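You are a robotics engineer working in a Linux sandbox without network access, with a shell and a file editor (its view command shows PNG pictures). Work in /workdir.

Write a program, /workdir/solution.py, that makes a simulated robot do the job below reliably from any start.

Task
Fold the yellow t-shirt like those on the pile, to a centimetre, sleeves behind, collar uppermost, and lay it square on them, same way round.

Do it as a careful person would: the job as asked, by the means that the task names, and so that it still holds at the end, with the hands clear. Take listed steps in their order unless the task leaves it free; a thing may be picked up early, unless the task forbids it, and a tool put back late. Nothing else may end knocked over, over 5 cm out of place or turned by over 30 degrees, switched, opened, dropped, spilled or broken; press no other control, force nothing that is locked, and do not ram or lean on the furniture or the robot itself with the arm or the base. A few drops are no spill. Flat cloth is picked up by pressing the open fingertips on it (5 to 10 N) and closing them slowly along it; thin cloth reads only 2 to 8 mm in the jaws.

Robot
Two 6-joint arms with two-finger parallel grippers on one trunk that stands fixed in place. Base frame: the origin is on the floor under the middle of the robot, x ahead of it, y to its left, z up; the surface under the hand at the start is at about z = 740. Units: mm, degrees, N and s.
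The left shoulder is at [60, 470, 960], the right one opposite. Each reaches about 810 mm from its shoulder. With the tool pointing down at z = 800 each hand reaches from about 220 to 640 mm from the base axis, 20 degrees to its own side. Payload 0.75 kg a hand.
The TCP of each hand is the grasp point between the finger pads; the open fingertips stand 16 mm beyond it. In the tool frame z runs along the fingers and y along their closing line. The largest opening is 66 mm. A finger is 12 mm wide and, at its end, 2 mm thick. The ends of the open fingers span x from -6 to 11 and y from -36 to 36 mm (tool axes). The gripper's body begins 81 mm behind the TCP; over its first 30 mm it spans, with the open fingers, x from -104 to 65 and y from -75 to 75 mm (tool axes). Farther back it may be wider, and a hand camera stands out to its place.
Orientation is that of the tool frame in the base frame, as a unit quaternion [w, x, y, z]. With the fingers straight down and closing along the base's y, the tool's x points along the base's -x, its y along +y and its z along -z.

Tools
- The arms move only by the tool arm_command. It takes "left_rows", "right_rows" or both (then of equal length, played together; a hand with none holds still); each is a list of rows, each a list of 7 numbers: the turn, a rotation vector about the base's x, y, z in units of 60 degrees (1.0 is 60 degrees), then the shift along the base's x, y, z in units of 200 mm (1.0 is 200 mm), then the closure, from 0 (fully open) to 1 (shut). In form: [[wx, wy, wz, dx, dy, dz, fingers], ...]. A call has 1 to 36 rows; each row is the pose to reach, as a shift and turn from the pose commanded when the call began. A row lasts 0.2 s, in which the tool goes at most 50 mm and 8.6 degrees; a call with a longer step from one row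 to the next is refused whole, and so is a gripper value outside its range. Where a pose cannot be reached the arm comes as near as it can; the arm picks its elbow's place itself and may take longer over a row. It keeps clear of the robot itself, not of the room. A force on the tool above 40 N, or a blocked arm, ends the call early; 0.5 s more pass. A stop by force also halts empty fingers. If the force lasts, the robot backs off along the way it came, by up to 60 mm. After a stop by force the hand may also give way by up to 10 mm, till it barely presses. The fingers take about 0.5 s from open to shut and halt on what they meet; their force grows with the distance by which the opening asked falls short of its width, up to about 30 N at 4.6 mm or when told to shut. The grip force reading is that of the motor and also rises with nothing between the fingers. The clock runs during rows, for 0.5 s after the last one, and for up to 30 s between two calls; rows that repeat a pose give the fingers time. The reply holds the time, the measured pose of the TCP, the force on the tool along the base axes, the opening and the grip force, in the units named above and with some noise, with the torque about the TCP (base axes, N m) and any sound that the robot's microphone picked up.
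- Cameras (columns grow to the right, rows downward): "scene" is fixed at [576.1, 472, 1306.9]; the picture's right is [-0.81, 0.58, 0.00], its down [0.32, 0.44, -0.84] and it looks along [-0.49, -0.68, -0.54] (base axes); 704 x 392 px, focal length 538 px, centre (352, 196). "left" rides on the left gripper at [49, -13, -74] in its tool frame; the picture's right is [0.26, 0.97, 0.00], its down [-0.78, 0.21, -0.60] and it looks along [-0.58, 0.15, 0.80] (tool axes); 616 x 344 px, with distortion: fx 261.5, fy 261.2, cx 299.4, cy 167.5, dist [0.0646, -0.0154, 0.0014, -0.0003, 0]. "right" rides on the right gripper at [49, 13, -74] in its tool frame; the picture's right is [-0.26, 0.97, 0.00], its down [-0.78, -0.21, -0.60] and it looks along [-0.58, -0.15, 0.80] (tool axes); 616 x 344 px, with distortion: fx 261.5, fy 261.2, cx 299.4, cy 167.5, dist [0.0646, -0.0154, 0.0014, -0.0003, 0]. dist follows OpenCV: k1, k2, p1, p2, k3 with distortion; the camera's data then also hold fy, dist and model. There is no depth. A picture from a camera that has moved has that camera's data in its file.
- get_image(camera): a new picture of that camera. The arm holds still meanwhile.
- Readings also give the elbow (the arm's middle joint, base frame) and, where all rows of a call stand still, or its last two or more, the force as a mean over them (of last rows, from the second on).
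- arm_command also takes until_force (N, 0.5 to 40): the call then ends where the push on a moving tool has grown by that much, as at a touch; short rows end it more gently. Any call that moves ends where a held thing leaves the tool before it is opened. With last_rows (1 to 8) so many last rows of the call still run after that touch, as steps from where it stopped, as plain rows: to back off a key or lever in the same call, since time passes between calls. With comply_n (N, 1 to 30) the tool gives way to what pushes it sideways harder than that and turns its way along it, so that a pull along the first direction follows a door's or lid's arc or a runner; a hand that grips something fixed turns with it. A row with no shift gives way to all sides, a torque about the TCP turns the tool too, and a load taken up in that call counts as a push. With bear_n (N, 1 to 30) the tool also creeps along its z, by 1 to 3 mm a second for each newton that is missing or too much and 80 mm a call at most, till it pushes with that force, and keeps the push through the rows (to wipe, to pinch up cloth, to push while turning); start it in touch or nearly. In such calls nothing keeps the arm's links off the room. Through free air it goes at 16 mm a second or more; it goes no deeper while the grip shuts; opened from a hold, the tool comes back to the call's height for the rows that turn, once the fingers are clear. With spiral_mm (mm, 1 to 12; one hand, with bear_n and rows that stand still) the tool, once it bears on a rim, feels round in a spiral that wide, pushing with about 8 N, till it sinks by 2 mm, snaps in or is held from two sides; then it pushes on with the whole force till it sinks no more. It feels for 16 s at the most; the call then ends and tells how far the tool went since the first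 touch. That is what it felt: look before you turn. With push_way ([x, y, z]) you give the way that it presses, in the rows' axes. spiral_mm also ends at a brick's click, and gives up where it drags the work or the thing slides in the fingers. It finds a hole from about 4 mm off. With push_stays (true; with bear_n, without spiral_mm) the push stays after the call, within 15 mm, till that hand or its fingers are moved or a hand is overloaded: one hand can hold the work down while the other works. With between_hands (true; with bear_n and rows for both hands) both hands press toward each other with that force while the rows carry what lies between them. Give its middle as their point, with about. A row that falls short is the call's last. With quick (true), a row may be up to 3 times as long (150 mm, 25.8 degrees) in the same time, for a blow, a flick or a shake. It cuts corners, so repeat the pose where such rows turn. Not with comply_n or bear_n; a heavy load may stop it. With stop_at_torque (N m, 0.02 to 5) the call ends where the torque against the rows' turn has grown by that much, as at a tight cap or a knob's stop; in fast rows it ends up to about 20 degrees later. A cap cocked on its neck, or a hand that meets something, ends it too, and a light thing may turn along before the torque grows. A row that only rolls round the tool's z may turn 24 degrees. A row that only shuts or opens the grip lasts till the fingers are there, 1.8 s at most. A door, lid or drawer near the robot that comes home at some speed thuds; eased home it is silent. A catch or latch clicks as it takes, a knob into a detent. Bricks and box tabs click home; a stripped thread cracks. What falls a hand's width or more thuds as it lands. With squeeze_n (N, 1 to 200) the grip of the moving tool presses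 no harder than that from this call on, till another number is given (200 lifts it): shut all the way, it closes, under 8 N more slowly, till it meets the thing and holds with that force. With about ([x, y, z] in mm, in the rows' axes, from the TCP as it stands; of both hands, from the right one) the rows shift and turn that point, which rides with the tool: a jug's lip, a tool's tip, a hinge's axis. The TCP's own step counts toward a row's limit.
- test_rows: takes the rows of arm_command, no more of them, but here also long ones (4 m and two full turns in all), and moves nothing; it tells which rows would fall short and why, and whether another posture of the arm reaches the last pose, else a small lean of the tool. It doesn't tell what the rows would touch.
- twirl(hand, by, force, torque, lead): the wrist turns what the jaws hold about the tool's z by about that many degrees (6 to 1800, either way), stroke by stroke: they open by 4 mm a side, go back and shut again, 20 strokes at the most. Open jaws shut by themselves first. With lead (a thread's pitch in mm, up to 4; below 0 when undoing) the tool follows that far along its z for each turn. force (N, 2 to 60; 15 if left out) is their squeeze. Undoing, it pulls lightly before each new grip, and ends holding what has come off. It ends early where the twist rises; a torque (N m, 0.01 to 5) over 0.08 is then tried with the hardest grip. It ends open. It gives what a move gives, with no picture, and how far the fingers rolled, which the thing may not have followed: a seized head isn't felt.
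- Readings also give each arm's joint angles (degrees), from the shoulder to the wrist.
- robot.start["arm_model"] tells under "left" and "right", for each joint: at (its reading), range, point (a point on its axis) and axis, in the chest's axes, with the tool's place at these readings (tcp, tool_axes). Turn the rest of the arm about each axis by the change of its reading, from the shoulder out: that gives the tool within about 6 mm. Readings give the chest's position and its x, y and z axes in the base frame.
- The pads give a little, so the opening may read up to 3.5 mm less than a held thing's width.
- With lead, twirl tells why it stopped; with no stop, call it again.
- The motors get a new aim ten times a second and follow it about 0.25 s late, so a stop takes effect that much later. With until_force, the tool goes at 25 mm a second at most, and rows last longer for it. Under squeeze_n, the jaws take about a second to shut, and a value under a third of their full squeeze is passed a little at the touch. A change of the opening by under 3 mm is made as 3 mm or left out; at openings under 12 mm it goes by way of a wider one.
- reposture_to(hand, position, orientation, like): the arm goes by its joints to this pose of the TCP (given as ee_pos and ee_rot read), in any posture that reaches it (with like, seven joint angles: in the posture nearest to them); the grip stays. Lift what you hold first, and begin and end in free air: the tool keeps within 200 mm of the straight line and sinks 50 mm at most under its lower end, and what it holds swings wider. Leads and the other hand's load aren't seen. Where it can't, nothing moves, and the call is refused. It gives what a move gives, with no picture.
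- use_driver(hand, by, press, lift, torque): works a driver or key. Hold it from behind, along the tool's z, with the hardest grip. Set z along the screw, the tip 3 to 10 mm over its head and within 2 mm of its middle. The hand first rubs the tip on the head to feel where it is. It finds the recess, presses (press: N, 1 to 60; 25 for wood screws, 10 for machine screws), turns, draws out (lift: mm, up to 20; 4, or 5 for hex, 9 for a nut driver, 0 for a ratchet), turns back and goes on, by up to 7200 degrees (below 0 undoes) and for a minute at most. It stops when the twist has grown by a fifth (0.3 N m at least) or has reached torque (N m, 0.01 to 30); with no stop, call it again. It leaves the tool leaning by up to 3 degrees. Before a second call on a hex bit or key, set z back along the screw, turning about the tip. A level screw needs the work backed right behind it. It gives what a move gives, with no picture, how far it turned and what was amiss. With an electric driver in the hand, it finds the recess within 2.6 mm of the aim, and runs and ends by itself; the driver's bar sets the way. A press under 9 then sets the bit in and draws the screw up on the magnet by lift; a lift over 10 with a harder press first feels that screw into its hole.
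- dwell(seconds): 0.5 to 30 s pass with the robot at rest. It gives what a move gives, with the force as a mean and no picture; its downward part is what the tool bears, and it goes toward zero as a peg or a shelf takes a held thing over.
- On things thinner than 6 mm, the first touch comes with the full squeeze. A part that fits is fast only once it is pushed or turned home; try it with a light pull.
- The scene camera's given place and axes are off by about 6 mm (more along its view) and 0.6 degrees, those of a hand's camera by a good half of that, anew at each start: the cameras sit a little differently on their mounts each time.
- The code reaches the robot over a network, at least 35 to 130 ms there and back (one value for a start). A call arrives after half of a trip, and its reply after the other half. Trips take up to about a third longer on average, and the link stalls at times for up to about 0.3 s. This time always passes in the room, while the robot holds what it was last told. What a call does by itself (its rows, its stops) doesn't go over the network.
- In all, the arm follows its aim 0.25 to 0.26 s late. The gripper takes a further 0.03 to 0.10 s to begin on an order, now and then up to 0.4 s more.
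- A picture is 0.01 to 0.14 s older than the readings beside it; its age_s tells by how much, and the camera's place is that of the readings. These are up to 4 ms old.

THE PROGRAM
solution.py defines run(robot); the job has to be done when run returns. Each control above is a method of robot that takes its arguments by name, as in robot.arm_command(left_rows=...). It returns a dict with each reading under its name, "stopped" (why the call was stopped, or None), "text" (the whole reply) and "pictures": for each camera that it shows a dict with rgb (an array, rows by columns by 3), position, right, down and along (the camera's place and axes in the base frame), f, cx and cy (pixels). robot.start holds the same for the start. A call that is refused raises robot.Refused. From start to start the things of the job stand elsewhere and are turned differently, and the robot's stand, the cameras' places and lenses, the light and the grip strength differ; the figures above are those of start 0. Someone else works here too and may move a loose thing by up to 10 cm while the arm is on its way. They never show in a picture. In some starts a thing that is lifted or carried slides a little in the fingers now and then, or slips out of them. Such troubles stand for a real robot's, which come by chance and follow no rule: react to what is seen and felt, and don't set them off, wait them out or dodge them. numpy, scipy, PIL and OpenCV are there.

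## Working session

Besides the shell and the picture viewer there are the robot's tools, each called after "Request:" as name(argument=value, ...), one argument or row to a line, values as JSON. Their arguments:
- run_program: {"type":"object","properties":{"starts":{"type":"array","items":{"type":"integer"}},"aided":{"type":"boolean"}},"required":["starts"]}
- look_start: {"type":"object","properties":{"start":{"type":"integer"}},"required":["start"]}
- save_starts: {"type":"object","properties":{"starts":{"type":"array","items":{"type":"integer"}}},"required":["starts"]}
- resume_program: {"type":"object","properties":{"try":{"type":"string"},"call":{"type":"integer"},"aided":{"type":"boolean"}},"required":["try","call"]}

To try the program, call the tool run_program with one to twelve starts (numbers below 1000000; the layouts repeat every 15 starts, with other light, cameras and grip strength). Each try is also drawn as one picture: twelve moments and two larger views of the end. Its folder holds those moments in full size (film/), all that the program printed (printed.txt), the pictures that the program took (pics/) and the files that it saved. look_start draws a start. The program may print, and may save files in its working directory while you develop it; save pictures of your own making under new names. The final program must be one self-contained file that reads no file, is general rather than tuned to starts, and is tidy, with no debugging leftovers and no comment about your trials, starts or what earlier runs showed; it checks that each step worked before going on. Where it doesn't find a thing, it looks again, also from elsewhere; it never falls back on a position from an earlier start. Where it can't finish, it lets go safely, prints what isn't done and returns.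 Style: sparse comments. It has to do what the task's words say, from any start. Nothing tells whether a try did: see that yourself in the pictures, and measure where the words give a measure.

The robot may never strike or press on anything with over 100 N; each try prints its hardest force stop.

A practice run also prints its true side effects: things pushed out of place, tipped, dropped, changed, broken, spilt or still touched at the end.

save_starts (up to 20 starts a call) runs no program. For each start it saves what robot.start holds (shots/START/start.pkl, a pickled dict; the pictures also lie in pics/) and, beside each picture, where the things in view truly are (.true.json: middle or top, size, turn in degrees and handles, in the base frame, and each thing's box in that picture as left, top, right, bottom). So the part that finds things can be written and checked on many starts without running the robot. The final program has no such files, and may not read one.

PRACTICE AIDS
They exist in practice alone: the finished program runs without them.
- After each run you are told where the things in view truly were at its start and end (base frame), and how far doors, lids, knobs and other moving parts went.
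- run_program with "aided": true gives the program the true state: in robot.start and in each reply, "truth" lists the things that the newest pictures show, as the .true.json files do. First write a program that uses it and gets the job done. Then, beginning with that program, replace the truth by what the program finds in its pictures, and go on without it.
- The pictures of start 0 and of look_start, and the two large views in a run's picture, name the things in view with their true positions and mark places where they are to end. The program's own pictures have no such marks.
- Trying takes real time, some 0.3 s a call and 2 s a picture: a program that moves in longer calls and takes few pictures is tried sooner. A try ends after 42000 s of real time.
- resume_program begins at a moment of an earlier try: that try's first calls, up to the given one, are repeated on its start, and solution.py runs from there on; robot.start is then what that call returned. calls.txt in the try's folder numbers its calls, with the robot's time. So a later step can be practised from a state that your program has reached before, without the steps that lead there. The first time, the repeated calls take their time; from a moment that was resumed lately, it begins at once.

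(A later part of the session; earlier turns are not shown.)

```bash
cd /workdir; cat dev/prim.py dev/push.py dev/dbg.py
```

```text
def upright(arm, tip, across, lean=0.0, room=12.0):
    """A reachable tool pose whose fingertips are level and close along the heading across."""
    out = bearing(tip - arm.shoulder)
    yaw = out + wrap(2 * (across + 90 - out)) / 2
    for deg in sorted(np.arange(-24, 48, 2.0), key=lambda deg: max(deg - lean, 3 * (lean - deg))):
        if arm.room(tip, tool(yaw, deg)) >= room:
            return tool(yaw, deg)
    return arm.reachable(tip, tool(yaw, 30 * np.cos(np.radians(yaw - out))), room)


class Grip:
    """A pinch at the cloth's edge. The inner finger stands at spot while the outer one sweeps inward to it."""

    def __init__(self, arm, spot, inward, gap=36.0, lean=0.0, dip=1.0):
        self.arm, self.spot, self.angle, self.gap = arm, np.array(spot, float), inward, gap
        self.R = turn(-dip * np.append(heading(inward + 90), 0)) @ upright(arm, at(spot, 0), inward, lean)

    def tip(self, opening, height):
        """Where the hand is when its lower fingertip is at that height."""
        lowest = abs(self.R[2, 1]) * opening / 2 + 6 * abs(self.R[2, 0])
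        return at(self.spot - heading(self.angle) * opening / 2, height + lowest)


def pinch(rig, grips, rows=3, hover=100.0, ease=0.0):
    travel(rig, {h: (g.tip(g.gap, hover), g.R, 1 - g.gap / JAW) for h, g in grips.items()})
    rig.follow({h: [(g.tip(g.gap, 45),)] for h, g in grips.items()}, 30)
    rig.take_up_error(grips)
    sag = {h: np.clip(rig.goal[h][0][2] - rig.tip(h)[2], -8, 8) for h in grips}
    rig.follow({h: [(g.tip(g.gap, z + sag[h] / 2),) for z in (18, 4, -5, -5)] for h, g in grips.items()})
    paths = {}
    for h, g in grips.items():
        low = ease - 5 + sag[h] / 2 + np.clip((rig.force(h)[2] - 9) / 2.5, -3, 8)
        paths[h] = [(g.tip(opening, low), turn([0, 0, 0.6 * (-1) ** i]) @ g.R, 1 - opening / JAW)
                    for i, opening in enumerate(np.linspace(g.gap, 0, rows + 1)[1:])]
        paths[h] += [(g.tip(0, z), g.R) for z in (low + 1, low + 3, low + 11, 28)]
    done = rig.follow(paths)
    for h in grips:
        rig.trim[h] = np.zeros(3)
    return done


def arc(start, end, rise, land, R0, R1, count=8):
    """Waypoints of half an ellipse over the table."""
    spin = turn_between(R0, R1)
    return [(at(start + (end - start) * (1 - np.cos(a)) / 2, 28 + (land - 28) * a / np.pi + rise * np.sin(a)),
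             turn(a / np.pi * spin) @ R0) for a in np.linspace(0, np.pi, count + 2)[1:-1]]


def let_go(end, height, way, R, brush=1.0):
    """Waypoints that open the jaws and stroke the pinched cloth down along way."""
    steps = ((0, 0, 1), (6, 0, 0.8), (13, 0, 0.6), (13 + 10 * brush, 1, 0.6), (13 + 24 * brush, 6, 0.6),
             (13 + 28 * brush, 45, 0.6), (13 + 28 * brush, 90, 0.6))
    return [(at(end + ahead * way, height + up), R, closure) for ahead, up, closure in steps]


def peer(hand, target, yaw, tilt=10.0, distance=350.0):
    """The open hand's pose that shows target between its fingers, from tilt off the vertical."""
    R = tool(yaw, tilt - 29) @ turn([0, 0, 15 * SIDE[hand]])
    sight = unit(R @ [-49, 13 * SIDE[hand], 90])
    return target - distance * sight, R, 0


def look(rig, poses):
    travel(rig, poses)
    return [rig.view(h) for h in poses]


def survey(rig, F, middle=190, both=True):
    """Views of the work from both sides, then from above its near end."""
    views = look(rig, {h: peer(h, at(F((middle, SIDE[h] * 40)), 0), F.angle - 90 * SIDE[h], 24, 370) for h in HANDS})
    if both:
        near = "left" if F((50, 0))[1] > -20 else "right"
        far = HANDS[near == "left"]
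        views += look(rig, {near: peer(near, at(F((100, 0)), 0), F.angle, 8, 340),
                            far: peer(far, at(F((130, SIDE[far] * 170)), 0), F.angle - 60 * SIDE[far], 28, 380)})
    return views


def travel(rig, goals, speed=45.0):
    """Goes through free air, rolling each wrist the way round that its limits allow."""
    def roll(arm, tip, R):
        return wrap(bearing(R[:, 1]) - 90 - bearing(tip - arm.shoulder))

    paths = {}
    for h, (tip, R, *closure) in goals.items():
        arm, (tip0, R0) = rig.arms[h], rig.goal[h]
        middle = (tip + tip0) / 2
        middle[2] = max(tip[2], tip0[2])
        Q = turn(turn_between(R0, R) / 2) @ R0
        if abs(roll(arm, tip, R) - roll(arm, tip0, R0)) > 130:
            Q = tool(bearing(middle - arm.shoulder) + (roll(arm, tip, R) + roll(arm, tip0, R0)) / 2)
        paths[h] = [(middle, Q, *closure), (tip, R)]
    return rig.follow(paths, speed)


HALF = np.array([99.5, 90.0])
GYRATION = 72.0


def spin(deg):
    return np.exp(1j * np.radians(deg))


def pairs(z):
    return np.stack([np.real(z), np.imag(z)], -1)


@functools.cache
def strokes():
    """Straight strokes of a fingertip against the pile, in the pile's axes, with the shift and turn they give."""
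    side, offset, slant, length = np.array(list(itertools.product(
        range(0, 360, 90), range(-66, 67, 22), range(-40, 41, 10), (20, 32, 48, 70, 95, 125))), float).T
    touch = spin(side) * (1j * offset - np.where(side % 180, HALF[1], HALF[0]))
    stroke = spin(side + slant) * length
    shift, angle, sticks = 0j, 0.0, True
    for _ in range(8):
        lever = touch * spin(angle)
        twist = np.imag(lever.conj() * stroke / 8) / (GYRATION ** 2 + abs(lever) ** 2)
        step = stroke / 8 - 1j * twist * lever
        sticks &= abs(np.angle(step / spin(side + angle), deg=True)) < 26
        shift, angle = shift + step, angle + np.degrees(twist)
    return [a[sticks] for a in (touch, stroke, side + angle / 2, shift, angle)]


def push_tilt(arm, tip, facing):
    """The tilt along the pushed side that brings tip into reach; nan where none will do."""
    wrist = (tip - complex(*arm.shoulder[:2])) / spin(facing) - arm.length * np.sin(np.radians(PUSH_LEAN))
    lack = np.maximum(abs(wrist.imag) - np.sqrt(np.maximum(575 ** 2 - wrist.real ** 2, 0)), 0) / arm.length
    possible = (lack < 0.5) & (abs(wrist.real) < 575) & (abs(wrist) > 200) & (abs(np.angle(wrist, deg=True)) < 150)
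    return np.where(possible, np.degrees(np.arcsin(np.minimum(lack, 1))) * np.sign(wrist.imag), np.nan)


PUSH_LEAN = 21.0


def plan_push(arms, pile, miss, clearance):
    """The first of a few strokes that bring miss(place, angle) to zero: hand, start, end, facing."""
    touch, stroke, facing, shift, angle = strokes()
    rim = np.array([a * HALF[0] + 1j * b * HALF[1] for a in (-1, -0.5, 0, 0.5, 1) for b in (-1, -0.5, 0, 0.5, 1)
                    if 1 in (abs(a), abs(b))])
    place, turned, cost, first = np.array([complex(*pile.origin)]), np.array([pile.angle]), np.zeros(1), None
    least = min(8, clearance(pairs(place + rim * spin(turned))).min() - 2)
    best = (miss(place, turned)[0] * 12, None)
    for depth in range(4):
        place, turned, cost = place[:, None], turned[:, None], cost[:, None]
        start, way, face = place + touch * spin(turned), stroke * spin(turned), turned + facing
        back = start - 25 * spin(face)
        tilts = np.array([np.maximum(*(abs(push_tilt(arms[h], p, face)) for p in (back, start + way))) for h in HANDS])
        tilts = np.where(np.isnan(tilts), 1e4, tilts)
        cost = cost + 60 + 0.2 * abs(stroke) + 0.6 * abs(angle) + tilts.min(0)
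        cost[(clearance(pairs(back)) < 22) | (clearance(pairs(start + way)) < 22) | (back.real < 275)] = 1e4
        before = place, turned
        place, turned = place + shift * spin(turned), turned + angle
        score = cost + 1.5 * miss(place, turned)
        i, j = np.unravel_index(np.argsort(score, None)[:4000], score.shape)
        free = cost[i, j] < 1e4
        for u in (0.5, 1):
            outline = (before[0][i, 0] + u * shift[j] * spin(before[1][i, 0]))[:, None]
            free &= clearance(pairs(outline + rim * spin(before[1][i, 0] + u * angle[j])[:, None])).min(1) > least
        i, j = i[free], j[free]
        if not len(i):
            break
        if first is None:
            first = np.array([(HANDS[tilts[:, 0, k].argmin()], start[0, k], start[0, k] + way[0, k], face[0, k])
                              for k in j], object)
        else:
            first = first[i]
        place, turned, cost = place[i, j], turned[i, j], cost[i, j]
        total = cost + 12 * miss(place, turned)
        if total.min() < best[0]:
            best = total.min(), first[total.argmin()]
        keep = np.sort(np.unique(np.round([place.real / 16, place.imag / 16, turned / 6]), axis=1, return_index=True)[1])[:80]
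        place, turned, cost, first = place[keep], turned[keep], cost[keep], first[keep]
    return best[1]


def push(rig, hand, start, end, facing):
    """Strokes the lowest shirt of the pile with the shut fingers."""
    arm, normal = rig.arms[hand], heading(facing)
    tilt = max((float(push_tilt(arm, p, facing)) for p in (start - 25 * spin(facing), end)), key=abs)
    R = turn(np.append(normal, 0) * tilt) @ tool(facing, PUSH_LEAN)
    start, end = pairs(start), pairs(end) + 2 * normal
    travel(rig, {hand: (at(start - 26 * normal, 130), R, 1)})
    rig.follow({hand: [(at(start - 24 * normal, 30),)]})
    rig.take_up_error([hand])
    rig.trim[hand][2] = np.clip(30 + TABLE - rig.tip(hand)[2], -10, 15)
    rig.follow({hand: [(at(start - 22 * normal, 13),), (at(start - 4 * normal, 13),), (at(end, 13),), (None,)]}, 16)
    rig.follow({hand: [(at(end - 24 * normal, 16),), (at(end - 32 * normal, 140),)]})
    rig.trim[hand] = np.zeros(3)

import time, pickle, os, zlib

def note(*a):
    with open("notes.txt", "a") as f: print(*a, file=f)

class Spy:
    """Development wrapper: logs every call."""
    def __init__(s, robot):
        s.r = robot; s.start = robot.start; s.Refused = robot.Refused
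        s.log = [dict(robot.start, tag="start")]; s.n = 0; s.rig = None; s.t0 = time.time()
    def __getattr__(s, name):
        def call(**kw):
            t = time.time(); rep = getattr(s.r, name)(**kw); s.n += 1
            d = dict(rep, tag=name, args=kw, n=s.n); s.log.append(d)
            if name == "arm_command":
                g = s.rig
                hs = [h for h in HANDS if h + "_rows" in kw]
                line = ""
                for h in hs:
                    R = Rotation.from_quat(np.roll(rep[h + "_ee_rot"], -1)).as_matrix()
                    tip = np.array(rep[h + "_ee_pos"]) + TIP * R[:, 2]
                    line += " | %s %s e%s F%s o%.1f" % (h[0], np.round(tip).astype(int), np.round(tip - g.told[h][0]).astype(int) if g else "", np.round(rep[h + "_contact_force"]).astype(int), rep[h + "_opening"])
                note("[%d] t=%.1f r=%.0f rows=%d%s" % (s.n, rep["t"], time.time() - t, len(kw[hs[0] + "_rows"]), line))
                if rep["stopped"]: print("  [%d] STOPPED" % s.n, rep["stopped"][:110]); note("   STOPPED " + rep["stopped"])
                for l in rep["text"].split("\n"):
                    if l and not (l.startswith(("left_", "right_", "chest", "t:")) or "joints allow" in l or "stops so far" in l or l == rep["stopped"]): note("   !! " + l)
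            return rep
        return call
    def truth(s, name="yellow"):
        for d in s.log[::-1]:
            for t in d.get("truth") or []:
                if name in t["name"]: return t
    def show(s):
        t = s.truth()
        if t: note("   truth " + str({k: (np.array(v).astype(int).tolist() if k != "lies_open" else v) for k, v in t.items() if k in ("own_corners", "neck", "top_z", "lies_open")}))
    def save(s):
        pickle.dump(s.log, open("log.pkl", "wb")); pickle.dump(s.rig.errors, open("cal.pkl", "wb"))
        print("real time %.0f" % (time.time() - s.t0))

CENTRES = {0:(336,7),1:(391,152),2:(317,79),3:(419,7),4:(433,-40),5:(381,-4),6:(433,173),7:(352,-69),8:(403,-7),9:(350,28),10:(425,-96),11:(390,34),12:(314,-13),13:(367,-86),14:(343,-44)}
def which():
    import re
    return int(re.search(r"start(\d+)", os.getcwd()).group(1))

def heap_frame(t):
    A = np.array([[245, 19], [291, -60], [357, -94], [338, 115], [425, -61]], float)
    B = np.array(t["own_corners"] + [t["neck"]])[:, :2]
    a, b = (A - A.mean(0)) @ [1, 1j], (B - B.mean(0)) @ [1, 1j]
    ang = np.degrees(np.angle((b * a.conj()).sum()))
    R = turn([0, 0, ang])[:2, :2]
    return (lambda p: R @ (np.array(p, float) - A.mean(0)) + B.mean(0)), ang

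def run(robot):
    spy = Spy(robot)
    rig = Rig(spy); spy.rig = rig
    try:
        go(rig, spy, which())
    finally:
        spy.save()

BASKETS = {0:(565,305),1:(625,430),2:(560,440),3:(550,290),4:(610,250),5:(555,320),6:(645,440),7:(570,270),8:(550,320),9:(575,385),10:(575,190),11:(610,250),12:(550,310),13:(585,270),14:(600,255)}
def true_pile(spy):
    for d in spy.log[::-1]:
        T = sorted([t for t in d.get("truth") or [] if "folded" in t["name"]], key=lambda t: -t["centre"][2])
        if T:
            note("   pile", [(*map(int, t["centre"]), int(wrap(t["yaw"] + 90))) for t in T])
            return Frame(T[0]["centre"][:2], wrap(T[0]["yaw"] + 90))

def true_clearance(k, shirt=None):
    g = Grid((100, -700), (900, 700), 4.0); b = BASKETS[k % 15]
    m = (g.xy[..., 0] < 176) | ((g.xy[..., 0] > b[0]) & (g.xy[..., 1] > b[1]))
    if shirt: m |= shirt.depth(g.xy) > 0
    f = 4 * (ndimage.distance_transform_edt(~m) - ndimage.distance_transform_edt(m))
    return lambda xy: g.sample(f, xy)

def shift_pile(rig, spy, pile, miss, clearance):
    for n in range(6):
        if miss(complex(*pile.origin), pile.angle) < 8: break
        s = plan_push(rig.arms, pile, miss, clearance)
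        if s is None: note("no push"); break
        note("push", s[0], np.round(s[1]), np.round(s[2]), round(s[3]))
        other = HANDS[s[0] == "left"]
        if SIDE[other] * rig.tip(other)[1] < 300: travel(rig, {other: (at((330, SIDE[other] * 380), 300), tool(-SIDE[other] * 20))})
        push(rig, *s)
        c = pairs(s[2]) + 90 * heading(s[3])
        look(rig, {"right": peer("right", at(c, 60), 20, 12, 300)})
        pile = true_pile(spy)
    return pile
```

```bash
cd /workdir; cat dev/e12.py; cat dev/e9.py
```

```text
FLAT = np.vstack([trace([(12, 0), (10, 25), (0, 47), (40, 115)]), trace([(190, 143), (370, 144)]), trace([(384, 120), (384, 0)])])

def start_up(rig, spy, heap, pile):
    views = look(rig, {"left": (at((270, 330), 340), tool(0, -20), 0), "right": (at((280, -330), 340), tool(0, -20), 0)}) + [rig.view("scene")]
    views += look(rig, {"left": (at((480, 330), 280), tool(-100, -15), 0), "right": peer("right", at(pile, 60), 90, 25, 300)})
    views += look(rig, {"left": peer("left", at(heap, 20), -10, 5, 250), "right": peer("right", at(pile, 60), 0, 0, 260)})
    views += look(rig, {"left": peer("left", at(heap, 20), -90, 35, 280), "right": peer("right", at(heap, 20), 90, 35, 280)})
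    errors, n = calibrate(views, rig.errors); note("cal", n)
    rig.adopt(errors)
    return views

def settle(rig, paths):
    rig.take_up_error(paths)
    done = rig.follow(paths)
    for h in paths: rig.trim[h] = np.zeros(3)
    return done

def fold_one(rig, F, spots, land):
    grips = {h: Grip(rig.arms[h], F((u, SIDE[h] * w)), F.angle - SIDE[h] * (90 + a), 38) for h, (u, w, a, u1, w1) in spots.items()}
    if not pinch(rig, grips, 3, 120): return False
    for i, (h, (u, w, a, u1, w1)) in enumerate(spots.items()):
        s = SIDE[h]; end = F((u1, s * w1)); g = grips[h]
        R = upright(g.arm, at(end, 20), F.angle - s * (90 - a))
        rig.follow({h: arc(g.spot, end, max(0.38 * (w - w1) - 20, 8), land + 4 * i + 4, g.R, R)}, 35)
        settle(rig, {h: let_go(end, land + 4 * i, -s * F.axes[1], R, 0.6) + [(at(end + s * 150 * F.axes[1], 200),)]})

def widths(shirt, F):
    W = [shirt.extent(F, [(u, 0) for u in (45, 100, 160, 220, 290, 360)], [0, s]) for s in (1, -1)]
    note("widths", *W); return np.array(W)

def packet_frame(shirt, F):
    G = Frame(shirt.middle, F.angle)
    near = shirt.extent(G, [(0, w) for w in (-55, 0, 55)], [-1, 0]); far = shirt.extent(G, [(0, w) for w in (-45, 0, 45)], [1, 0])
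    sides = [shirt.extent(G, [(u, 0) for u in (-70, 0, 50)], [0, s]) for s in (1, -1)]
    note("packet", G.origin.round(), near, far, *sides)
    return G, near, sides


def fold_half(rig, F, shirt, V):
    grips, ends, R1 = {}, {}, {}
    for h in HANDS:
        s = SIDE[h]; w = shirt.extent(F, [(60, 0)], [0, s])[0] - V["hdeep"]
        u = 100 - shirt.extent(F, [(100, s * w)], [-1, 0])[0] + V["hu"]
        w = shirt.extent(F, [(u, 0)], [0, s])[0] - V["hdeep"]
        c = np.array([u, s * w]); note("half", c)
        grips[h] = Grip(rig.arms[h], F(c), F.angle - s * V["hd"], V["hdeep"] + 22, 10, 3)
        ends[h] = F((408 - u, s * (w + 3)))
        R1[h] = upright(rig.arms[h], at(ends[h], 25), F.angle + s * (180 - V["hd"]) * (V["hd"] < 80) + s * 90 * (V["hd"] >= 80)) if V["hd"] > 50 else upright(rig.arms[h], at(ends[h], 25), F.angle + s * 45)
    if not pinch(rig, grips, 3, 120): return
    rig.follow({h: arc(g.spot, ends[h], V["hrise"], 32, g.R, R1[h]) for h, g in grips.items()}, 35)
    settle(rig, {h: let_go(ends[h], 22, heading(F.angle + SIDE[h] * (45 if V["hd"] < 50 else 90)), R1[h], 0.2) for h in HANDS})

def unflop(rig, E, shirt, V):
    L = shirt.extent(E, [(-100, w) for w in (-60, 0, 60)], [-1, 0]).mean() + 100
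    grips, ends = {}, {}
    for h in HANDS:
        s = SIDE[h]; w = 160
        u = -L + 15 + shirt.extent(E, [(-L + 15, s * w)], [1, 0])[0] - V["udeep"]
        grips[h] = Grip(rig.arms[h], E((u, s * w)), E.angle + 180 + s * 15, 32, 10)
        ends[h] = E((-2 * L - u - 25 - V["pull"], s * (w + 6)))
    if not pinch(rig, grips, 3, 120): return
    R1 = {h: g.R for h, g in grips.items()}
    if V["whip"]:
        P = lambda h, du, z: at(E((-L + du, SIDE[h] * 166)), z)
        rig.follow({h: [(P(h, *V["whip"][0]), turn(np.append(E.axes[1], 0) * -V["roll"]) @ R1[h])] for h in HANDS})
        call = {h + "_rows": [[0, 0, 0, *map(float, (P(h, *p) - P(h, *V["whip"][0])) / 200), 1] for p in V["whip"][1:]] for h in HANDS}
        rig.reply = rig.robot.arm_command(quick=True, **call)
        for h in HANDS:
            d = P(h, *V["whip"][-1]) - P(h, *V["whip"][0])
            rig.told[h] = (rig.told[h][0] + d, rig.told[h][1]); rig.goal[h] = (rig.goal[h][0] + d, rig.goal[h][1])
        rig.view("scene")
        rig.follow({h: [(at(ends[h], 20), R1[h])] for h in HANDS})
    else:
        rig.follow({h: arc(g.spot, ends[h], 45, 22, g.R, R1[h]) for h, g in grips.items()}, 35)
    settle(rig, {h: let_go(ends[h], 12, -E.axes[0], R1[h], 0.3) for h in HANDS})

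def stroke(rig, lines, height, angle, dip, closure=1, lean=14):
    R = {}
    for h, (a, b) in lines.items():
        d = bearing(b - a)
        R[h] = turn(np.append(heading(d + 90), 0) * -dip) @ (tool(angle - SIDE[h] * 90, lean) if closure == 1 else tool(angle, lean))
    travel(rig, {h: (at(a - 20 * unit(b - a), 100), R[h], closure) for h, (a, b) in lines.items()})
    rig.follow({h: [(at(a - 20 * unit(b - a), 30),), (at(a + 20 * unit(b - a), 30),)] for h, (a, b) in lines.items()}, 25)
    rig.take_up_error(lines)
    for h in lines: rig.trim[h][2] = np.clip(30 + TABLE - rig.tip(h)[2], -10, 10)
    rig.follow({h: [(at(a - 10 * unit(b - a), 30),), (at(a, height),), (at((a + b) / 2, height),)] for h, (a, b) in lines.items()}, 22)
    rig.follow({h: [(at(b, height),), (at(b + 8 * unit(b - a), 50),), (at(b, 130),)] for h, (a, b) in lines.items()}, 22)
    for h in lines: rig.trim[h] = np.zeros(3)

def anchor(rig, h, xy, angle):
    R = rig.arms[h].reachable(at(xy, 0), tool(angle - SIDE[h] * 70, 28), 14)
    travel(rig, {h: (at(xy, 110), R, 1)})
    rig.follow({h: [(at(xy, 40),), (at(xy, 10),), (at(xy, -3),), (None,)]})

def comb(rig, E, V):
    mode, z, dip = V["comb"]
    end = lambda w: E((max(-400, (262 - E((0, w))[0])), w))
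    if mode == "free":
        stroke(rig, {h: (E((-195, SIDE[h] * 58)), end(SIDE[h] * 62)) for h in HANDS}, z, E.angle, dip, 1, 20)
    elif mode == "mid":
        anchor(rig, "left", E((-35, 0)), E.angle)
        stroke(rig, {"right": (E((-200, 0)), end(0))}, z, E.angle, 0, 0, dip)
        rig.follow({"left": [(at(E((-35, 0)), 40),), (at(E((-35, 40)), 150),)]})
    else:
        for h in HANDS:
            o = HANDS[h == "left"]; s = SIDE[h]
            travel(rig, {h: (at(E((-200, s * 140)), 130), tool(E.angle - s * 90, 14), 1)})
            anchor(rig, o, E((-45, s * 10)), E.angle)
            stroke(rig, {h: (E((-195, s * 50)), end(s * 68))}, z, E.angle, dip)
            rig.follow({o: [(at(E((-45, s * 10)), 40),), (at(E((-45, -s * 100)), 150),)]})

def hem_frame(shirt, a):
    E = Frame(shirt.middle, a)
    hem = shirt.extent(E, [(0, w) for w in (-110, -55, 0, 55, 110)], [1, 0])
    E, gaps = shirt.fit(np.vstack([trace([(-130, 144), (-15, 144)]), trace([(0, 130), (0, 0)])]), Frame(E((np.median(hem), 0)), a))
    note("hem", E.origin, E.angle, np.abs(gaps).mean())
    return E, np.abs(gaps).mean()

def second(rig, E, shirt, yw, V):
    grips = {}
    for h in HANDS:
        s = SIDE[h]; u = -24
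        grips[h] = Grip(rig.arms[h], E((u, s * (shirt.extent(E, [(u, 0)], [0, s])[0] - 20))), E.angle - s * 100, 38, 10)
    pinch(rig, grips, 3, 140)
    w = np.linalg.norm(grips["left"].spot - grips["right"].spot) / 2 + 2
    W = Frame((238, yw), 0); m = (grips["left"].spot + grips["right"].spot) / 2
    Q = {h: tool(-SIDE[h] * 60, 10) for h in HANDS}
    ends = {h: W((368, SIDE[h] * w)) for h in HANDS}
    Rr = {h: upright(rig.arms[h], at(ends[h], 10), W.angle + SIDE[h] * 80) for h in HANDS}
    ok = rig.follow({h: [(at(m + [-80, SIDE[h] * w], 220), Q[h]), (at(W((90, SIDE[h] * w)), 425),), (at(W((-12, SIDE[h] * w)), 425),), (None,), (None,), (at(W((-5, SIDE[h] * w)), 375),),
                         (at(W((305, SIDE[h] * w)), 60), Rr[h]), (at(ends[h], 16),)] for h in HANDS}, 42)
    rig.follow({h: let_go(ends[h], 14, heading(W.angle + SIDE[h] * 80), Rr[h], 0.2) for h in HANDS})
    return W

def go(rig, spy, k):
    base = dict(udeep=17, whip=None, roll=0, comb=None, pull=20, hemfirst=0, su=118, sa=20, du=0, fold=88, hd=45, hu=24, hdeep=22, hrise=90, hemw=80, hemu=35)
    V = dict(base, **{60: dict(comb=("two", 2, 10), hemfirst=1, hd=90), 63: dict(comb=("two", 7, 10), du=-18, hd=70), 64: dict(comb=("free", 9, 15), su=135, du=-10), 65: dict(comb=("free", 14, 0), hemfirst=1, hd=70, hemu=70),
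                      67: dict(comb=("mid", 3, 0), du=-18, hd=90), 68: dict(comb=("two", 3, -15), hemfirst=1, hemw=72), 69: dict(comb=("free", 6, 25), su=135, du=-25, hd=90, hu=18),
                      70: dict(comb=("mid", 7, -12), hemfirst=1, hd=90, hemu=100), 71: dict(whip=[(60, 40), (50, 150), (-50, 60), (-50, 60)], du=-10, hd=70, hu=18),
                      72: dict(whip=[(90, 120), (-45, 60), (-45, 60)], roll=35, hemfirst=1, hemu=20, hu=30), 73: dict(whip=[(130, 50), (80, 180), (-55, 130), (-10, 50), (-10, 50)], roll=20, su=145, sa=35, hd=90, hdeep=16),
                      74: dict(whip=[(40, 50), (0, 180), (-30, 45), (-30, 45)], roll=35, hemfirst=1, hemw=72, hemu=70, hd=70)}[k])
    note({a: b for a, b in V.items() if base[a] != b}); lay = k % 15
    t = spy.truth(); ref = pickle.load(open("/workdir/tmp/piles.pkl", "rb"))[lay]
    home = pile = Frame(ref[:2], ref[2])
    views = start_up(rig, spy, np.array(t["centre"][:2]), pile.origin)
    shirt = find_shirt(views[-4:], 10)
    yw = min(0, BASKETS[lay][1] - 215)
    top = lambda p, t: np.imag(p) + 90 * abs(np.cos(np.radians(t))) + 100 * abs(np.sin(np.radians(t)))
    aside = lambda p, t: np.maximum(top(p, t) + 240 - yw, 0) + 0.4 * np.maximum(np.real(p) - max(home.origin[0], 440) - 15, 0)
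    pile = shift_pile(rig, spy, pile, aside, true_clearance(k, shirt))
    yc = max(yw, top(complex(*pile.origin), pile.angle) + 240)
    Hf, ang = heap_frame(spy.truth())
    grips = {"left": Grip(rig.arms["left"], Hf((316, 97)), ang + 20, 40, 10), "right": Grip(rig.arms["right"], Hf((372, -84)), ang, 62, 12)}
    for g in grips.values(): g.tip = (lambda g: lambda o, z: at(g.spot, z + 1))(g)
    pinch(rig, grips, 4, 140)
    m = (grips["left"].spot + grips["right"].spot) / 2
    Q = {"left": tool(-90, 25), "right": tool(90, 25)}
    xs = (560, 680, 655, 430, 380)
    ok = rig.follow({h: [(at(m + [0, SIDE[h] * 120], 150), Q[h]), (at((xs[0], yc + SIDE[h] * 180), 350),), (at((xs[1], yc + SIDE[h] * 188), 330),), (None,), (at((xs[2], yc + SIDE[h] * 188), 268),),
                         (at((xs[3], yc + SIDE[h] * 190), 60),), (at((xs[4], yc + SIDE[h] * 190), 20),), (None, None, 0.6), (at((xs[4], yc + SIDE[h] * 205), 24), None, 0.4), (at((xs[4], yc + SIDE[h] * 215), 110),)] for h in HANDS})
    shirt = find_shirt(survey(rig, Frame((270, yc), 0), 220)); spy.show()
    if not ok: print("S1 lost"); return
    E, gap = hem_frame(shirt, 0)
    if gap > 8: print("not open"); return
    unflop(rig, E, shirt, V)
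    W = Frame(E((-405, 0)), E.angle)
    shirt = find_shirt(survey(rig, W)); spy.show()
    E, gap = hem_frame(shirt, E.angle)
    if V["comb"]:
        comb(rig, E, V)
        shirt = find_shirt(survey(rig, W)); spy.show()
        E, gap = hem_frame(shirt, E.angle)
    F, gaps = shirt.fit(FLAT, Frame(E((-385, 0)), E.angle)); note("flat", F.origin, F.angle, np.abs(gaps).mean())
    if np.abs(gaps).mean() > 5 or F.origin[0] < 205:
        if gap > 8: print("no hem"); return
        W = second(rig, E, shirt, yw, V)
        shirt = find_shirt(survey(rig, W)); spy.show()
        F, gaps = shirt.fit(FLAT, W); note("flat", F.origin, F.angle, np.abs(gaps).mean())
        if np.abs(gaps).mean() > 8: print("not flat"); return
    if V["hemfirst"]:
        spots = {}
        for h in HANDS:
            l = 200 + shirt.extent(F, [(200, SIDE[h] * 110)], [1, 0])[0] - V["hemu"]; e = shirt.extent(F, [(l, 0)], [0, SIDE[h]])[0]
            spots[h] = (l, e - 19, 0, l, 2 * V["hemw"] - (e - 19))
        fold_one(rig, F, spots, 14)
        flat = shirt; shirt = find_shirt(survey(rig, F), 6); spy.show(); widths(shirt, F)
    spots = {}
    for h in HANDS:
        e = shirt.extent(F, [(V["su"], 0)], [0, SIDE[h]])[0]; note("sleeve", e)
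        spots[h] = (V["su"], e - 22, V["sa"], V["su"] + V["du"], 2 * V["fold"] + 22 - e)
    fold_one(rig, F, spots, 18)
    shirt = find_shirt(survey(rig, F), 6); spy.show(); W2 = widths(shirt, F)
    spots = {}
    for i, h in enumerate(HANDS):
        e = shirt.extent(F, [(345, 0)], [0, SIDE[h]])[0]; l = 200 + shirt.extent(F, [(200, SIDE[h] * 75)], [1, 0])[0]
        if e > 120: spots[h] = (l - 35, e - 19, 0, l - 28, 50)
    if spots:
        fold_one(rig, F, spots, 14)
        shirt = find_shirt(survey(rig, F), 6); spy.show(); W2 = widths(shirt, F)
    if W2.max() > 125: print("no strip"); return
    fold_half(rig, F, shirt, V)
    shirt = find_shirt(survey(rig, Frame(F((200, 0)), F.angle), 100), 14); spy.show()
    G, near, sides = packet_frame(shirt, F)

FLAT = np.vstack([trace([(12, 0), (10, 25), (0, 47), (40, 115)]), trace([(190, 143), (370, 144)]), trace([(384, 120), (384, 0)])])

def start_up(rig, spy, heap, pile):
    views = look(rig, {"left": (at((270, 330), 340), tool(0, -20), 0), "right": (at((280, -330), 340), tool(0, -20), 0)}) + [rig.view("scene")]
    views += look(rig, {"left": (at((480, 330), 280), tool(-100, -15), 0), "right": peer("right", at(pile, 60), 90, 25, 300)})
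    views += look(rig, {"left": peer("left", at(heap, 20), -10, 5, 250), "right": peer("right", at(pile, 60), 0, 0, 260)})
    views += look(rig, {"left": peer("left", at(heap, 20), -90, 35, 280), "right": peer("right", at(heap, 20), 90, 35, 280)})
    errors, n = calibrate(views, rig.errors); note("cal", n)
    rig.adopt(errors)
    return views

def settle(rig, paths):
    rig.take_up_error(paths)
    done = rig.follow(paths)
    for h in paths: rig.trim[h] = np.zeros(3)
    return done

def fold_side(rig, F, shirt, own, V, land):
    s = SIDE[own]; cross = HANDS[own == "left"]
    rim = F.local(shirt.rim) * [1, s]
    corner = rim[np.argmax(rim @ heading(120))]
    w = min(corner[1] - 22, V["wmax"]); u = corner[0] + 25 - shirt.extent(F, [(corner[0] + 25, s * w)], [-1, 0])[0] + 22
    e = shirt.extent(F, [(355, 0)], [0, s])[0]; l = 200 + shirt.extent(F, [(200, s * (e - 25))], [1, 0])[0]
    spots = {cross: (u, w, 32), own: (l - V["hem_in"], e - 19, 90)}
    note("side", own, corner, spots)
    grips, arcs, lays = {}, {}, {}
    for h, (u, w, d) in spots.items():
        g = grips[h] = Grip(rig.arms[h], F((u, s * w)), F.angle - s * d, 38)
        w1 = 2 * 90 - w + (V["slack"] if h == own else 6); end = F((u, s * w1)); way = F.angle - s * (180 - d)
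        spun = turn([0, 0, -s * (180 - 2 * d)]) @ g.R
        R = upright(g.arm, at(end, 20), way) if h == own else tool(bearing(spun[:, 1]) - 90, 10)
        z = 14 if h == own else land
        arcs[h] = arc(g.spot, end, max(V["rise"] * (w - w1) / 2 - 20, 8), z + 4, g.R, R, 7)
        lays[h] = let_go(end, z, heading(way), R, V["brush"])
    if not pinch(rig, grips, 3, 120): return False
    rig.follow(arcs, 35)
    rig.view("scene")
    return settle(rig, lays)

def fold_one(rig, F, spots, land):
    grips = {h: Grip(rig.arms[h], F((u, SIDE[h] * w)), F.angle - SIDE[h] * (90 + a), 38) for h, (u, w, a, u1, w1) in spots.items()}
    if not pinch(rig, grips, 3, 120): return False
    for i, (h, (u, w, a, u1, w1)) in enumerate(spots.items()):
        s = SIDE[h]; end = F((u1, s * w1)); g = grips[h]
        R = upright(g.arm, at(end, 20), F.angle - s * (90 - a))
        rig.follow({h: arc(g.spot, end, max(0.38 * (w - w1) - 20, 8), land + 4 * i + 4, g.R, R)}, 35)
        settle(rig, {h: let_go(end, land + 4 * i, -s * F.axes[1], R, 0.6) + [(at(end + s * 150 * F.axes[1], 200),)]})

def widths(shirt, F):
    W = [shirt.extent(F, [(u, 0) for u in (45, 100, 160, 220, 290, 360)], [0, s]) for s in (1, -1)]
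    note("widths", *W); return np.array(W)

def fold_half(rig, F, shirt, V):
    grips, ends, R1 = {}, {}, {}
    for h in HANDS:
        s = SIDE[h]; w = shirt.extent(F, [(50, 0)], [0, s])[0]
        c = np.array([44, s * (w - 19)])
        grips[h] = Grip(rig.arms[h], F(c), F.angle - s * V["hd"], 46, 10, 3)
        ends[h] = F((412 - c[0], c[1]))
        R1[h] = upright(rig.arms[h], at(ends[h], 25), F.angle + s * 45)
    if not pinch(rig, grips, 3, 120): return
    rig.follow({h: arc(g.spot, ends[h], V["hrise"], 32, g.R, R1[h]) for h, g in grips.items()}, 35)
    settle(rig, {h: let_go(ends[h], 20, heading(F.angle + SIDE[h] * 45), R1[h], 0.2) for h in HANDS})

def packet_frame(shirt, F):
    G = Frame(shirt.middle, F.angle)
    near = shirt.extent(G, [(0, w) for w in (-55, 0, 55)], [-1, 0]); far = shirt.extent(G, [(0, w) for w in (-45, 0, 45)], [1, 0])
    sides = [shirt.extent(G, [(u, 0) for u in (-70, 0, 50)], [0, s]) for s in (1, -1)]
    note("packet", G.origin.round(), near, far, *sides)
    return G, near, sides

def transfer(rig, F, shirt, pile, V):
    G, near, sides = packet_frame(shirt, F)
    mid = (sides[0] - sides[1]).mean() / 2; w = V["w"]
    grips = {h: Grip(rig.arms[h], G((V["deep"] - shirt.extent(G, [(0, mid + SIDE[h] * w)], [-1, 0])[0], mid + SIDE[h] * w)), G.angle, V["deep"] + 18, 22, 3) for h in HANDS}
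    if not pinch(rig, grips, 3, 130): return
    e = V["deep"] - HALF[0]
    R1 = {h: tool(pile.angle - SIDE[h] * 90, 22) for h in HANDS}
    P = lambda h, u, z: at(pile((u, SIDE[h] * w)), z)
    rig.follow({h: [(at(g.spot, 60),), (at(g.spot - 10 * G.axes[0], V["high"]),), (P(h, 75, V["high"]), R1[h]), (P(h, e + 45, 108),), (P(h, e + 6, 61 + 24),)] for h, g in grips.items()}, 28)
    rig.view("scene")
    settle(rig, {h: let_go(pile((e, SIDE[h] * w)), 61 + 16, -pile.axes[0], R1[h], V["tbrush"]) for h in HANDS})

def go(rig, spy, k):
    base = dict(away=1, two=1, wmax=180, hem_in=18, slack=4, rise=0.75, brush=0.5, hd=45, hrise=100, w=66, deep=24, high=125, tbrush=0.2)
    V = dict(base, **{30: {}, 33: dict(slack=-6, hrise=70, high=105), 34: dict(away=0, slack=0, deep=18), 35: dict(two=0, hd=30), 37: dict(rise=0.95, brush=1, w=74),
                      38: dict(away=0, two=0, hrise=70), 39: dict(hem_in=40, slack=0, tbrush=0.8), 40: dict(wmax=160, slack=-6, hrise=130), 41: dict(away=0, rise=0.55, slack=-6, w=74),
                      43: dict(two=0, slack=-6, deep=18), 44: dict(brush=0, hd=60), 31: dict(slack=0, deep=30)}[k])
    note({a: b for a, b in V.items() if base[a] != b}); lay = k % 15
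    t = spy.truth(); ref = pickle.load(open("/workdir/tmp/piles.pkl", "rb"))[lay]
    home = pile = Frame(ref[:2], ref[2])
    views = start_up(rig, spy, np.array(t["centre"][:2]), pile.origin)
    shirt = find_shirt(views[-4:], 10)
    yw = min(0, BASKETS[lay][1] - 215)
    top = lambda p, t: np.imag(p) + 90 * abs(np.cos(np.radians(t))) + 100 * abs(np.sin(np.radians(t)))
    aside = lambda p, t: np.maximum(top(p, t) + 232 - yw, 0) + 0.4 * np.maximum(np.real(p) - max(home.origin[0], 440) - 15, 0)
    pile = shift_pile(rig, spy, pile, aside, true_clearance(k, shirt))
    yc = max(yw, top(complex(*pile.origin), pile.angle) + 232)
    Hf, ang = heap_frame(spy.truth())
    grips = {"left": Grip(rig.arms["left"], Hf((316, 97)), ang + 20, 40, 10), "right": Grip(rig.arms["right"], Hf((372, -84)), ang, 62, 12)}
    for g in grips.values(): g.tip = (lambda g: lambda o, z: at(g.spot, z + 1))(g)
    pinch(rig, grips, 4, 140)
    m = (grips["left"].spot + grips["right"].spot) / 2
    Q = {"left": tool(-90, 25), "right": tool(90, 25)}
    x1 = min(580, BASKETS[lay][0] - 45) if yc + 260 > BASKETS[lay][1] else 580
    xs = (300, x1 - 320, x1 - 295, x1 - 55, x1) if V["away"] else (520, 610, 580, 350, 295)
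    ok = rig.follow({h: [(at(m + [0, SIDE[h] * 120], 150), Q[h]), (at((xs[0], yc + SIDE[h] * 175), 330),), (at((xs[1], yc + SIDE[h] * 188), 315),), (None,), (at((xs[2], yc + SIDE[h] * 188), 268),),
                         (at((xs[3], yc + SIDE[h] * 190), 60),), (at((xs[4], yc + SIDE[h] * 190), 20),), (None, None, 0.6), (at((xs[4], yc + SIDE[h] * 205), 24), None, 0.4), (at((xs[4], yc + SIDE[h] * 215), 110),)] for h in HANDS})
    shirt = find_shirt(survey(rig, Frame((200, yc), 0), 230)); spy.show()
    if not ok: print("S1 lost"); return
    pile = shift_pile(rig, spy, pile, aside, true_clearance(k, shirt))
    # S2
    a = 180 if V["away"] else 0
    E = Frame(shirt.middle, a)
    hem = shirt.extent(E, [(0, w) for w in (-110, -55, 0, 55, 110)], [1, 0])
    E, gaps = shirt.fit(np.vstack([trace([(-130, 144), (-15, 144)]), trace([(0, 130), (0, 0)])]), Frame(E((np.median(hem), 0)), a))
    note("flopped", E.origin, E.angle, np.abs(gaps).mean())
    if np.abs(gaps).mean() > 8: print("not open"); return
    grips = {}
    for h in HANDS:
        s = SIDE[h] * (-1 if V["away"] else 1); c = np.array([-50, s * 94.]); d = unit([1, s])
        c = c + d * (shirt.extent(E, [c], d)[0] - 24)
        grips[h] = Grip(rig.arms[h], E(c), E.angle + 180 + s * 45, 40, 10 * V["away"])
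    pinch(rig, grips, 3, 140)
    w = np.linalg.norm(grips["left"].spot - grips["right"].spot) / 2 - 2
    W = Frame((238, yw), 0); m = (grips["left"].spot + grips["right"].spot) / 2
    Q = {h: tool(-SIDE[h] * 70, 10) for h in HANDS}
    ends = {h: W((368, SIDE[h] * w)) for h in HANDS}
    Rr = {h: upright(rig.arms[h], at(ends[h], 10), W.angle + SIDE[h] * 45) for h in HANDS}
    ok = rig.follow({h: [(at(m + [60 if V["away"] else -80, SIDE[h] * w], 220), Q[h]), (at(W((90, SIDE[h] * w)), 425),), (at(W((-12, SIDE[h] * w)), 425),), (None,), (None,), (at(W((-5, SIDE[h] * w)), 375),),
                         (at(W((305, SIDE[h] * w)), 60), Rr[h]), (at(ends[h], 16),)] for h in HANDS}, 42)
    if not ok:
        rig.follow({h: [(None, None, 0.4)] for h in HANDS}); survey(rig, W); print("S2 lost"); return
    rig.follow({h: let_go(ends[h], 14, heading(W.angle + SIDE[h] * 45), Rr[h], 0.2) for h in HANDS})
    shirt = find_shirt(survey(rig, W)); spy.show()
    F, gaps = shirt.fit(FLAT, W); note("flat", F.origin, F.angle, np.abs(gaps).mean())
    if np.abs(gaps).mean() > 8: print("not flat"); return
    if V["two"]:
        for i, h in enumerate(HANDS):
            fold_side(rig, F, shirt, h, V, 16 + 6 * i)
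            shirt = find_shirt(survey(rig, F), 6); spy.show(); W2 = widths(shirt, F)
    else:
        spots = {}
        for h in HANDS:
            e = shirt.extent(F, [(u, 0) for u in np.arange(90, 146, 5.)], [0, SIDE[h]])
            spots[h] = (118, e[6] - 22, 20, 118, 208 - e[6]) if e.max() > 203 else (115, e[5] - 22, 0, 115, 208 - e[5])
        fold_one(rig, F, spots, 18)
        shirt = find_shirt(survey(rig, F), 6); spy.show(); W2 = widths(shirt, F)
        spots = {}
        for i, h in enumerate(HANDS):
            e = shirt.extent(F, [(335, 0)], [0, SIDE[h]])[0]; l = 200 + shirt.extent(F, [(200, SIDE[h] * 75)], [1, 0])[0]
            if e > 108: spots[h] = (l - 35, e - 19, 0, l - 28, 55 + V["slack"])
        if spots: fold_one(rig, F, spots, 14)
        shirt = find_shirt(survey(rig, F), 6); spy.show(); W2 = widths(shirt, F)
    if W2.max() > 125: print("no strip"); return
    fold_half(rig, F, shirt, V)
    shirt = find_shirt(survey(rig, F, 300, False), 14); spy.show()
    G, near, sides = packet_frame(shirt, F)
    right = complex(*G((-near[0], -66))); centre = complex(*G.origin)
    def load(p, t):
        gap = np.real((right - p) / spin(t)) - HALF[0]; off = np.imag((centre - p) / spin(t))
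        return 2 * np.maximum(62 - gap, 0) + np.maximum(gap - 100, 0) + np.maximum(abs(off - 25) - 25, 0) + 3 * np.maximum(abs(t - 26) - 10, 0)
    pile = shift_pile(rig, spy, pile, load, true_clearance(k, shirt))
    note("TRANSFER", load(complex(*pile.origin), pile.angle))
    transfer(rig, F, shirt, pile, V)
    look(rig, {"right": peer("right", at(pile.origin, 70), pile.angle + 90, 25, 330), "left": peer("left", at(pile.origin, 70), pile.angle - 90, 35, 330)})
    rig.view("scene"); spy.show(); pile = true_pile(spy)
    back = lambda p, t: np.maximum(np.hypot(abs(p - complex(*home.origin)), 1.5 * (t - home.angle)) - 14, 0)
    pile = shift_pile(rig, spy, pile, back, true_clearance(k))
    spy.show()
```

```bash
cd /workdir; cat tmp/show.py; cat tmp/dry.py; cat dev/mock.py; cat dev/off.py; cat tmp/t9.py; ls runs | tail -40; ls shots | head -50
```

```text
import sys;sys.path.insert(0,'/workdir/dev')
from off import *
S=module(('core','see','shape'))
def groups(V):
    G=[];prev=None
    for v in V:
        if v.camera=='scene' or v.eye[2]<1040 or v.n<14:continue
        if prev is None or v.n-prev>2:G.append([])
        G[-1].append(v);prev=v.n
    return [W for W in G if len(W)>1]
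def load(run):
    L,V,arms=views_of(S,run);e=pickle.load(open(f'/workdir/runs/{run}/cal.pkl','rb'))
    for v in V:v.correct(e)
    return L,V
if __name__=='__main__':
    ims=[];cols=int(sys.argv[1]);res=float(sys.argv[2]);g=S.Grid((190,-250),(680,250),res)
    for spec in sys.argv[3:]:
        run,*sel=spec.split(':');L,V=load(run);G=groups(V)
        for i in (map(int,sel[0].split(',')) if sel else range(len(G))):
            if i>=len(G):ims.append(np.zeros((9,9,3),np.uint8));continue
            W=G[i];ims.append(annotate(mosaic(S,W,g,8),g,W[-1].truth,f'{run[9:]} n={W[0].n}')[0])
    sheet(ims,cols,'/workdir/tmp/a.png')
import sys,os,pickle,numpy as np;sys.path[:0]=['/workdir','/workdir/dev']
P=pickle.load(open('/workdir/tmp/piles.pkl','rb'))
import solution as S
from mock import Mock
os.chdir('/workdir/tmp')
S.calibrate=lambda v,e:(e,0)
def mk(half,F):
    g=S.Grid((130,-560),(830,620),2.0);half=np.array(half,float);m=g.draw(F(np.vstack([half,half[::-1]*[1,-1]])));return S.Shape(g,m,np.zeros_like(m))
push0=S.push
for k in map(int,sys.argv[1:]):
    print('==',k)
    S.which=lambda:k;lay=k%15;W=S.Frame((242,min(0,S.BASKETS[lay][1]-215)),0)
    flat=[(12,0),(0,47),(40,115),(95,222),(165,187),(162,144),(385,144),(385,0)];strip=[(12,0),(0,47),(25,90),(385,90),(385,0)]
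    heap=mk([(-100,0),(-80,70),(0,110),(80,70),(100,0)],S.Frame(S.CENTRES[lay],0))
    flop=[(0,0),(0,210),(30,220),(70,144),(255,144),(255,0)]
    seq=[heap,mk(flop,S.Frame((380,0),0)),mk(flat,W),mk(flat,W),mk(strip,W),mk([(213,0),(213,90),(387,90),(412,47),(400,0)],W)]
    seq=seq[:2]+[seq[1]]*(1+(k<71))+seq[2:];seq=seq if k-15 in(45,50,53,55,57,59) else seq[:-3]+seq[-2:];it=iter(seq);S.find_shirt=lambda *a:next(it)
    st={'p':S.Frame(P[lay][:2],P[lay][2])}
    def push(rig,h,a,b,f):
        push0(rig,h,a,b,f);p=complex(*st['p'].origin);t=st['p'].angle;r=(a-p)/S.spin(t)
        for _ in range(20):
            l=r*S.spin(t);w=(b-a)/20;tw=(l.conjugate()*w).imag/(80**2+abs(l)**2);p+=w-1j*tw*l;t+=np.degrees(tw)
        st['p']=S.Frame((p.real,p.imag),t);print(' %s(%d,%d,%d)'%(h[0],p.real,p.imag,t),end='')
    S.push=push;S.true_pile=lambda spy:st['p']
    
    m=Mock(lay,S);S.run(m);print(P[lay],m.st['t'])
# Kinematic stand-in for dry runs: checks row limits and reach, no physics.
import pickle, numpy as np, sys, os, json
from scipy.spatial.transform import Rotation
class Mock:
    class Refused(Exception): pass
    def __init__(s,k,mod,truth=None):
        s.start=pickle.load(open(f'/workdir/shots/{k}/start.pkl','rb'))
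        T={}
        for c in('scene','left','right'):
            for t in json.load(open(f'/workdir/shots/{k}/pics/000_{c}.true.json'))['things']:T[t['name']+str(t['centre'])]=t
        s.start['truth']=list(T.values());s.st=dict(s.start);s.mod=mod;s.tr=truth
        s.arms={h:mod.Arm(h,s.start) for h in('left','right')}
    def arm_command(s,**kw):
        st=dict(s.st);text='';n=0
        for h in('left','right'):
            rows=kw.get(h+'_rows')
            if not rows:continue
            assert len(rows)<=36;n=len(rows)
            p0=np.array(st[h+'_ee_pos']);R0=Rotation.from_quat(np.roll(st[h+'_ee_rot'],-1));pp,RR=p0,R0
            for i,r in enumerate(rows):
                p=p0+np.array(r[3:6])*200;R=Rotation.from_rotvec(np.array(r[:3])*60,degrees=True)*R0
                assert np.linalg.norm(p-pp)<=(150 if kw.get('quick') else 50.01),(h,i,np.linalg.norm(p-pp));assert np.degrees((R*RR.inv()).magnitude())<=8.61
                M=R.as_matrix();room=s.arms[h].room(p+16*M[:,2],M)
                if room<0:print('   ROOM',h,i,np.round(p),round(room))
                pp,RR=p,R
            st[h+'_ee_pos']=p.tolist();st[h+'_ee_rot']=np.roll(R.as_quat(),1).tolist();st[h+'_opening']=max(2,66*(1-r[6]))
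        st['t']+=n*0.2+0.5;st['text']=text;st['pictures']={};st['stopped']=None
        if s.tr:st['truth']=s.tr(st)
        s.st=st;return st
    def get_image(s,camera):
        return dict(pictures={camera:s.start['pictures'][camera]},text='',stopped=None,truth=s.st['truth'])
# offline helpers
import sys,pickle,types,time,os
import numpy as np
def module(parts=('core','see')):
    m=types.ModuleType('S');src=''.join(open(f'/workdir/dev/{p}.py').read() for p in parts)
    exec(compile(src,'S','exec'),m.__dict__);return m
def views_of(S,run):
    L=pickle.load(open(f'/workdir/runs/{run}/log.pkl','rb'));V=[]
    arms={h:S.Arm(h,L[0]) for h in S.HANDS}
    for n,d in enumerate(L):
        if 'left_ee_pos' in d:last=d
        for k,p in d['pictures'].items():
            if k=='scene':v=S.View(k,p)
            else:
                R=S.Rotation.from_quat(np.roll(last[k+'_ee_rot'],-1)).as_matrix()
                v=S.View(k,p,arms[k],(np.array(last[k+'_ee_pos'])+16*R[:,2],R))
            v.n=n;v.truth=d.get('truth');v.last=last;V.append(v)
    return L,V,arms
def shirt(truth):
    for t in truth or []:
        if 'yellow' in t['name']:return t
import cv2
def mosaic(S,views,grid,height=3):
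    P=grid.points(height);acc=0;W=0
    for v in views:
        rgb=v.rgb.astype(np.float32);b=cv2.GaussianBlur(rgb,(0,0),1)
        ref=np.percentile(b.mean(-1),85)
        dark=(b.max(-1)<0.5*ref)&(b.max(-1)-b.min(-1)<0.12*ref)
        ok=cv2.erode(np.float32(~dark),np.ones((7,7)),borderValue=0)
        ok=cv2.GaussianBlur(ok,(0,0),2)*ok
        d=np.linalg.norm(P-v.eye,axis=-1)
        w=v.warp(ok,P)*v.steepness(P)**8*(v.focal[0]/d)**4
        acc=acc+v.warp(rgb*190/ref,P)*w[...,None];W=W+w
    return np.clip(acc/(W[...,None]+1e-12),0,255).astype(np.uint8)
def annotate(img,grid,truth=None,text='',zoom=1,ticks=100):
    im=cv2.resize(np.ascontiguousarray(img[::-1,::-1]),None,fx=zoom,fy=zoom,interpolation=cv2.INTER_CUBIC)
    px=lambda p:tuple(int(round(a)) for a in ((np.array(grid.shape)-0.5-grid.cells(p[:2]))*zoom)[::-1])
    for x in range(-1000,1000,ticks):
        cv2.putText(im,str(x),(0,px([x,0])[1]+4),0,0.33,(255,255,255));cv2.putText(im,str(x),(px([0,x])[0]-10,im.shape[0]-3),0,0.33,(255,255,255))
        for y in range(-1000,1000,ticks):cv2.drawMarker(im,px([x,y]),(0,0,0),cv2.MARKER_CROSS,5)
    t=shirt(truth)
    if t and 'own_corners' in t:
        for p in t['own_corners']:cv2.circle(im,px(p),3,(255,0,0),1)
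        if 'neck' in t:cv2.circle(im,px(t['neck']),3,(0,0,255),1)
    cv2.putText(im,text,(30,14),0,0.5,(255,0,0))
    return im,px
def sheet(ims,cols,out):
    H=max(i.shape[0] for i in ims);W=max(i.shape[1] for i in ims);rows=(len(ims)+cols-1)//cols
    M=np.zeros((rows*H,cols*W,3),np.uint8)
    for j,i in enumerate(ims):M[j//cols*H:j//cols*H+i.shape[0],j%cols*W:j%cols*W+i.shape[1]]=i
    cv2.imwrite(out,M[...,::-1])
import sys;sys.path[:0]=['/workdir/dev','/workdir/tmp']
from off import *
import show,pickle,glob
S=module(('core','see','shape','prim','push','dbg'));P=pickle.load(open('tmp/piles.pkl','rb'))
ims=[];acc=[];import re
for run in ['018_start60','018_start64','018_start69','018_start72','018_start74','015_start31','009_start19']:
    L,V=show.load(run);V=[v for v in V if 0<v.n<14];k=int(run.split('start')[1])
    if len(V)<6:continue
    sh=S.find_shirt(V[-4:],10);t=shirt(V[-1].truth);Hf,ang=S.heap_frame(t)
    o=Hf((0,0));F=S.Frame(o,ang);r=F.local(sh.rim)
    D=np.linalg.norm(r[:,None]-r,axis=-1);i,j=np.unravel_index(D.argmax(),D.shape);print(run,round(ang),r[i].round(),r[j].round(),D.max().round(),sh.area)
    g=S.Grid((210,-140),(470,160),1.0);g2=S.Grid((210,-140),(470,160),1.0);g2.xy=F(g.xy)
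    im,px=annotate(mosaic(S,V[-4:],g2,10),g,None,run,ticks=50)
    for p in r[::3]:cv2.circle(im,px(p),0,(0,0,255))
    for p in((316,97),(372,-84)):cv2.circle(im,px(p),3,(255,0,0))
    ims.append(im)
    F=S.Frame(P[k%15][:2],P[k%15][2]);g=S.Grid((-130,-150),(130,150),1.0);g2=S.Grid((-130,-150),(130,150),1.0);g2.xy=F(g.xy)
    b=S.carve(V,g2,52,lambda c:np.log(c.rgb[...,2]/c.rgb[...,:2].max(-1)))
    im,px=annotate(mosaic(S,V,g2,58),g,None,run,ticks=50);m=np.uint8(b>0.2)
    for c in cv2.findContours(m,0,1)[0]:
        for p in c[::3,0]:cv2.circle(im,px(g.place(p[::-1])),0,(255,0,0))
    ims.append(im)
sheet(ims[0::2][:6]+ims[1::2][:6],6,'tmp/a.png')
# jumps
for f in sorted(glob.glob('runs/0[01][5689]_*/log.pkl')):
    try:L=pickle.load(open(f,'rb'))
    except Exception:continue
    c=[t['centre'] for d in L[:16] for t in d.get('truth') or [] if 'yellow' in t['name']]
    b=[t['centre'] for d in L for t in d.get('truth') or [] if 'basket' in t['name']]
    if b and np.ptp(b,axis=0).max()>5:print('basket',f,np.ptp(b,axis=0))
    if c and np.ptp(c[:8],axis=0).max()>15:print('heap',f,np.ptp(c[:8],axis=0))
012_start26
013_start26
014_start26
015_start30
015_start31
015_start33
015_start34
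015_start35
015_start37
015_start38
015_start39
015_start40
015_start41
015_start43
015_start44
016_start45
016_start48
016_start49
016_start50
016_start52
016_start53
016_start54
016_start55
016_start56
016_start57
016_start58
016_start59
017_start0
018_start60
018_start63
018_start64
018_start65
018_start67
018_start68
018_start69
018_start70
018_start71
018_start72
018_start73
018_start74
0
1
10
11
12
13
14
2
3
4
5
6
7
8
9
```

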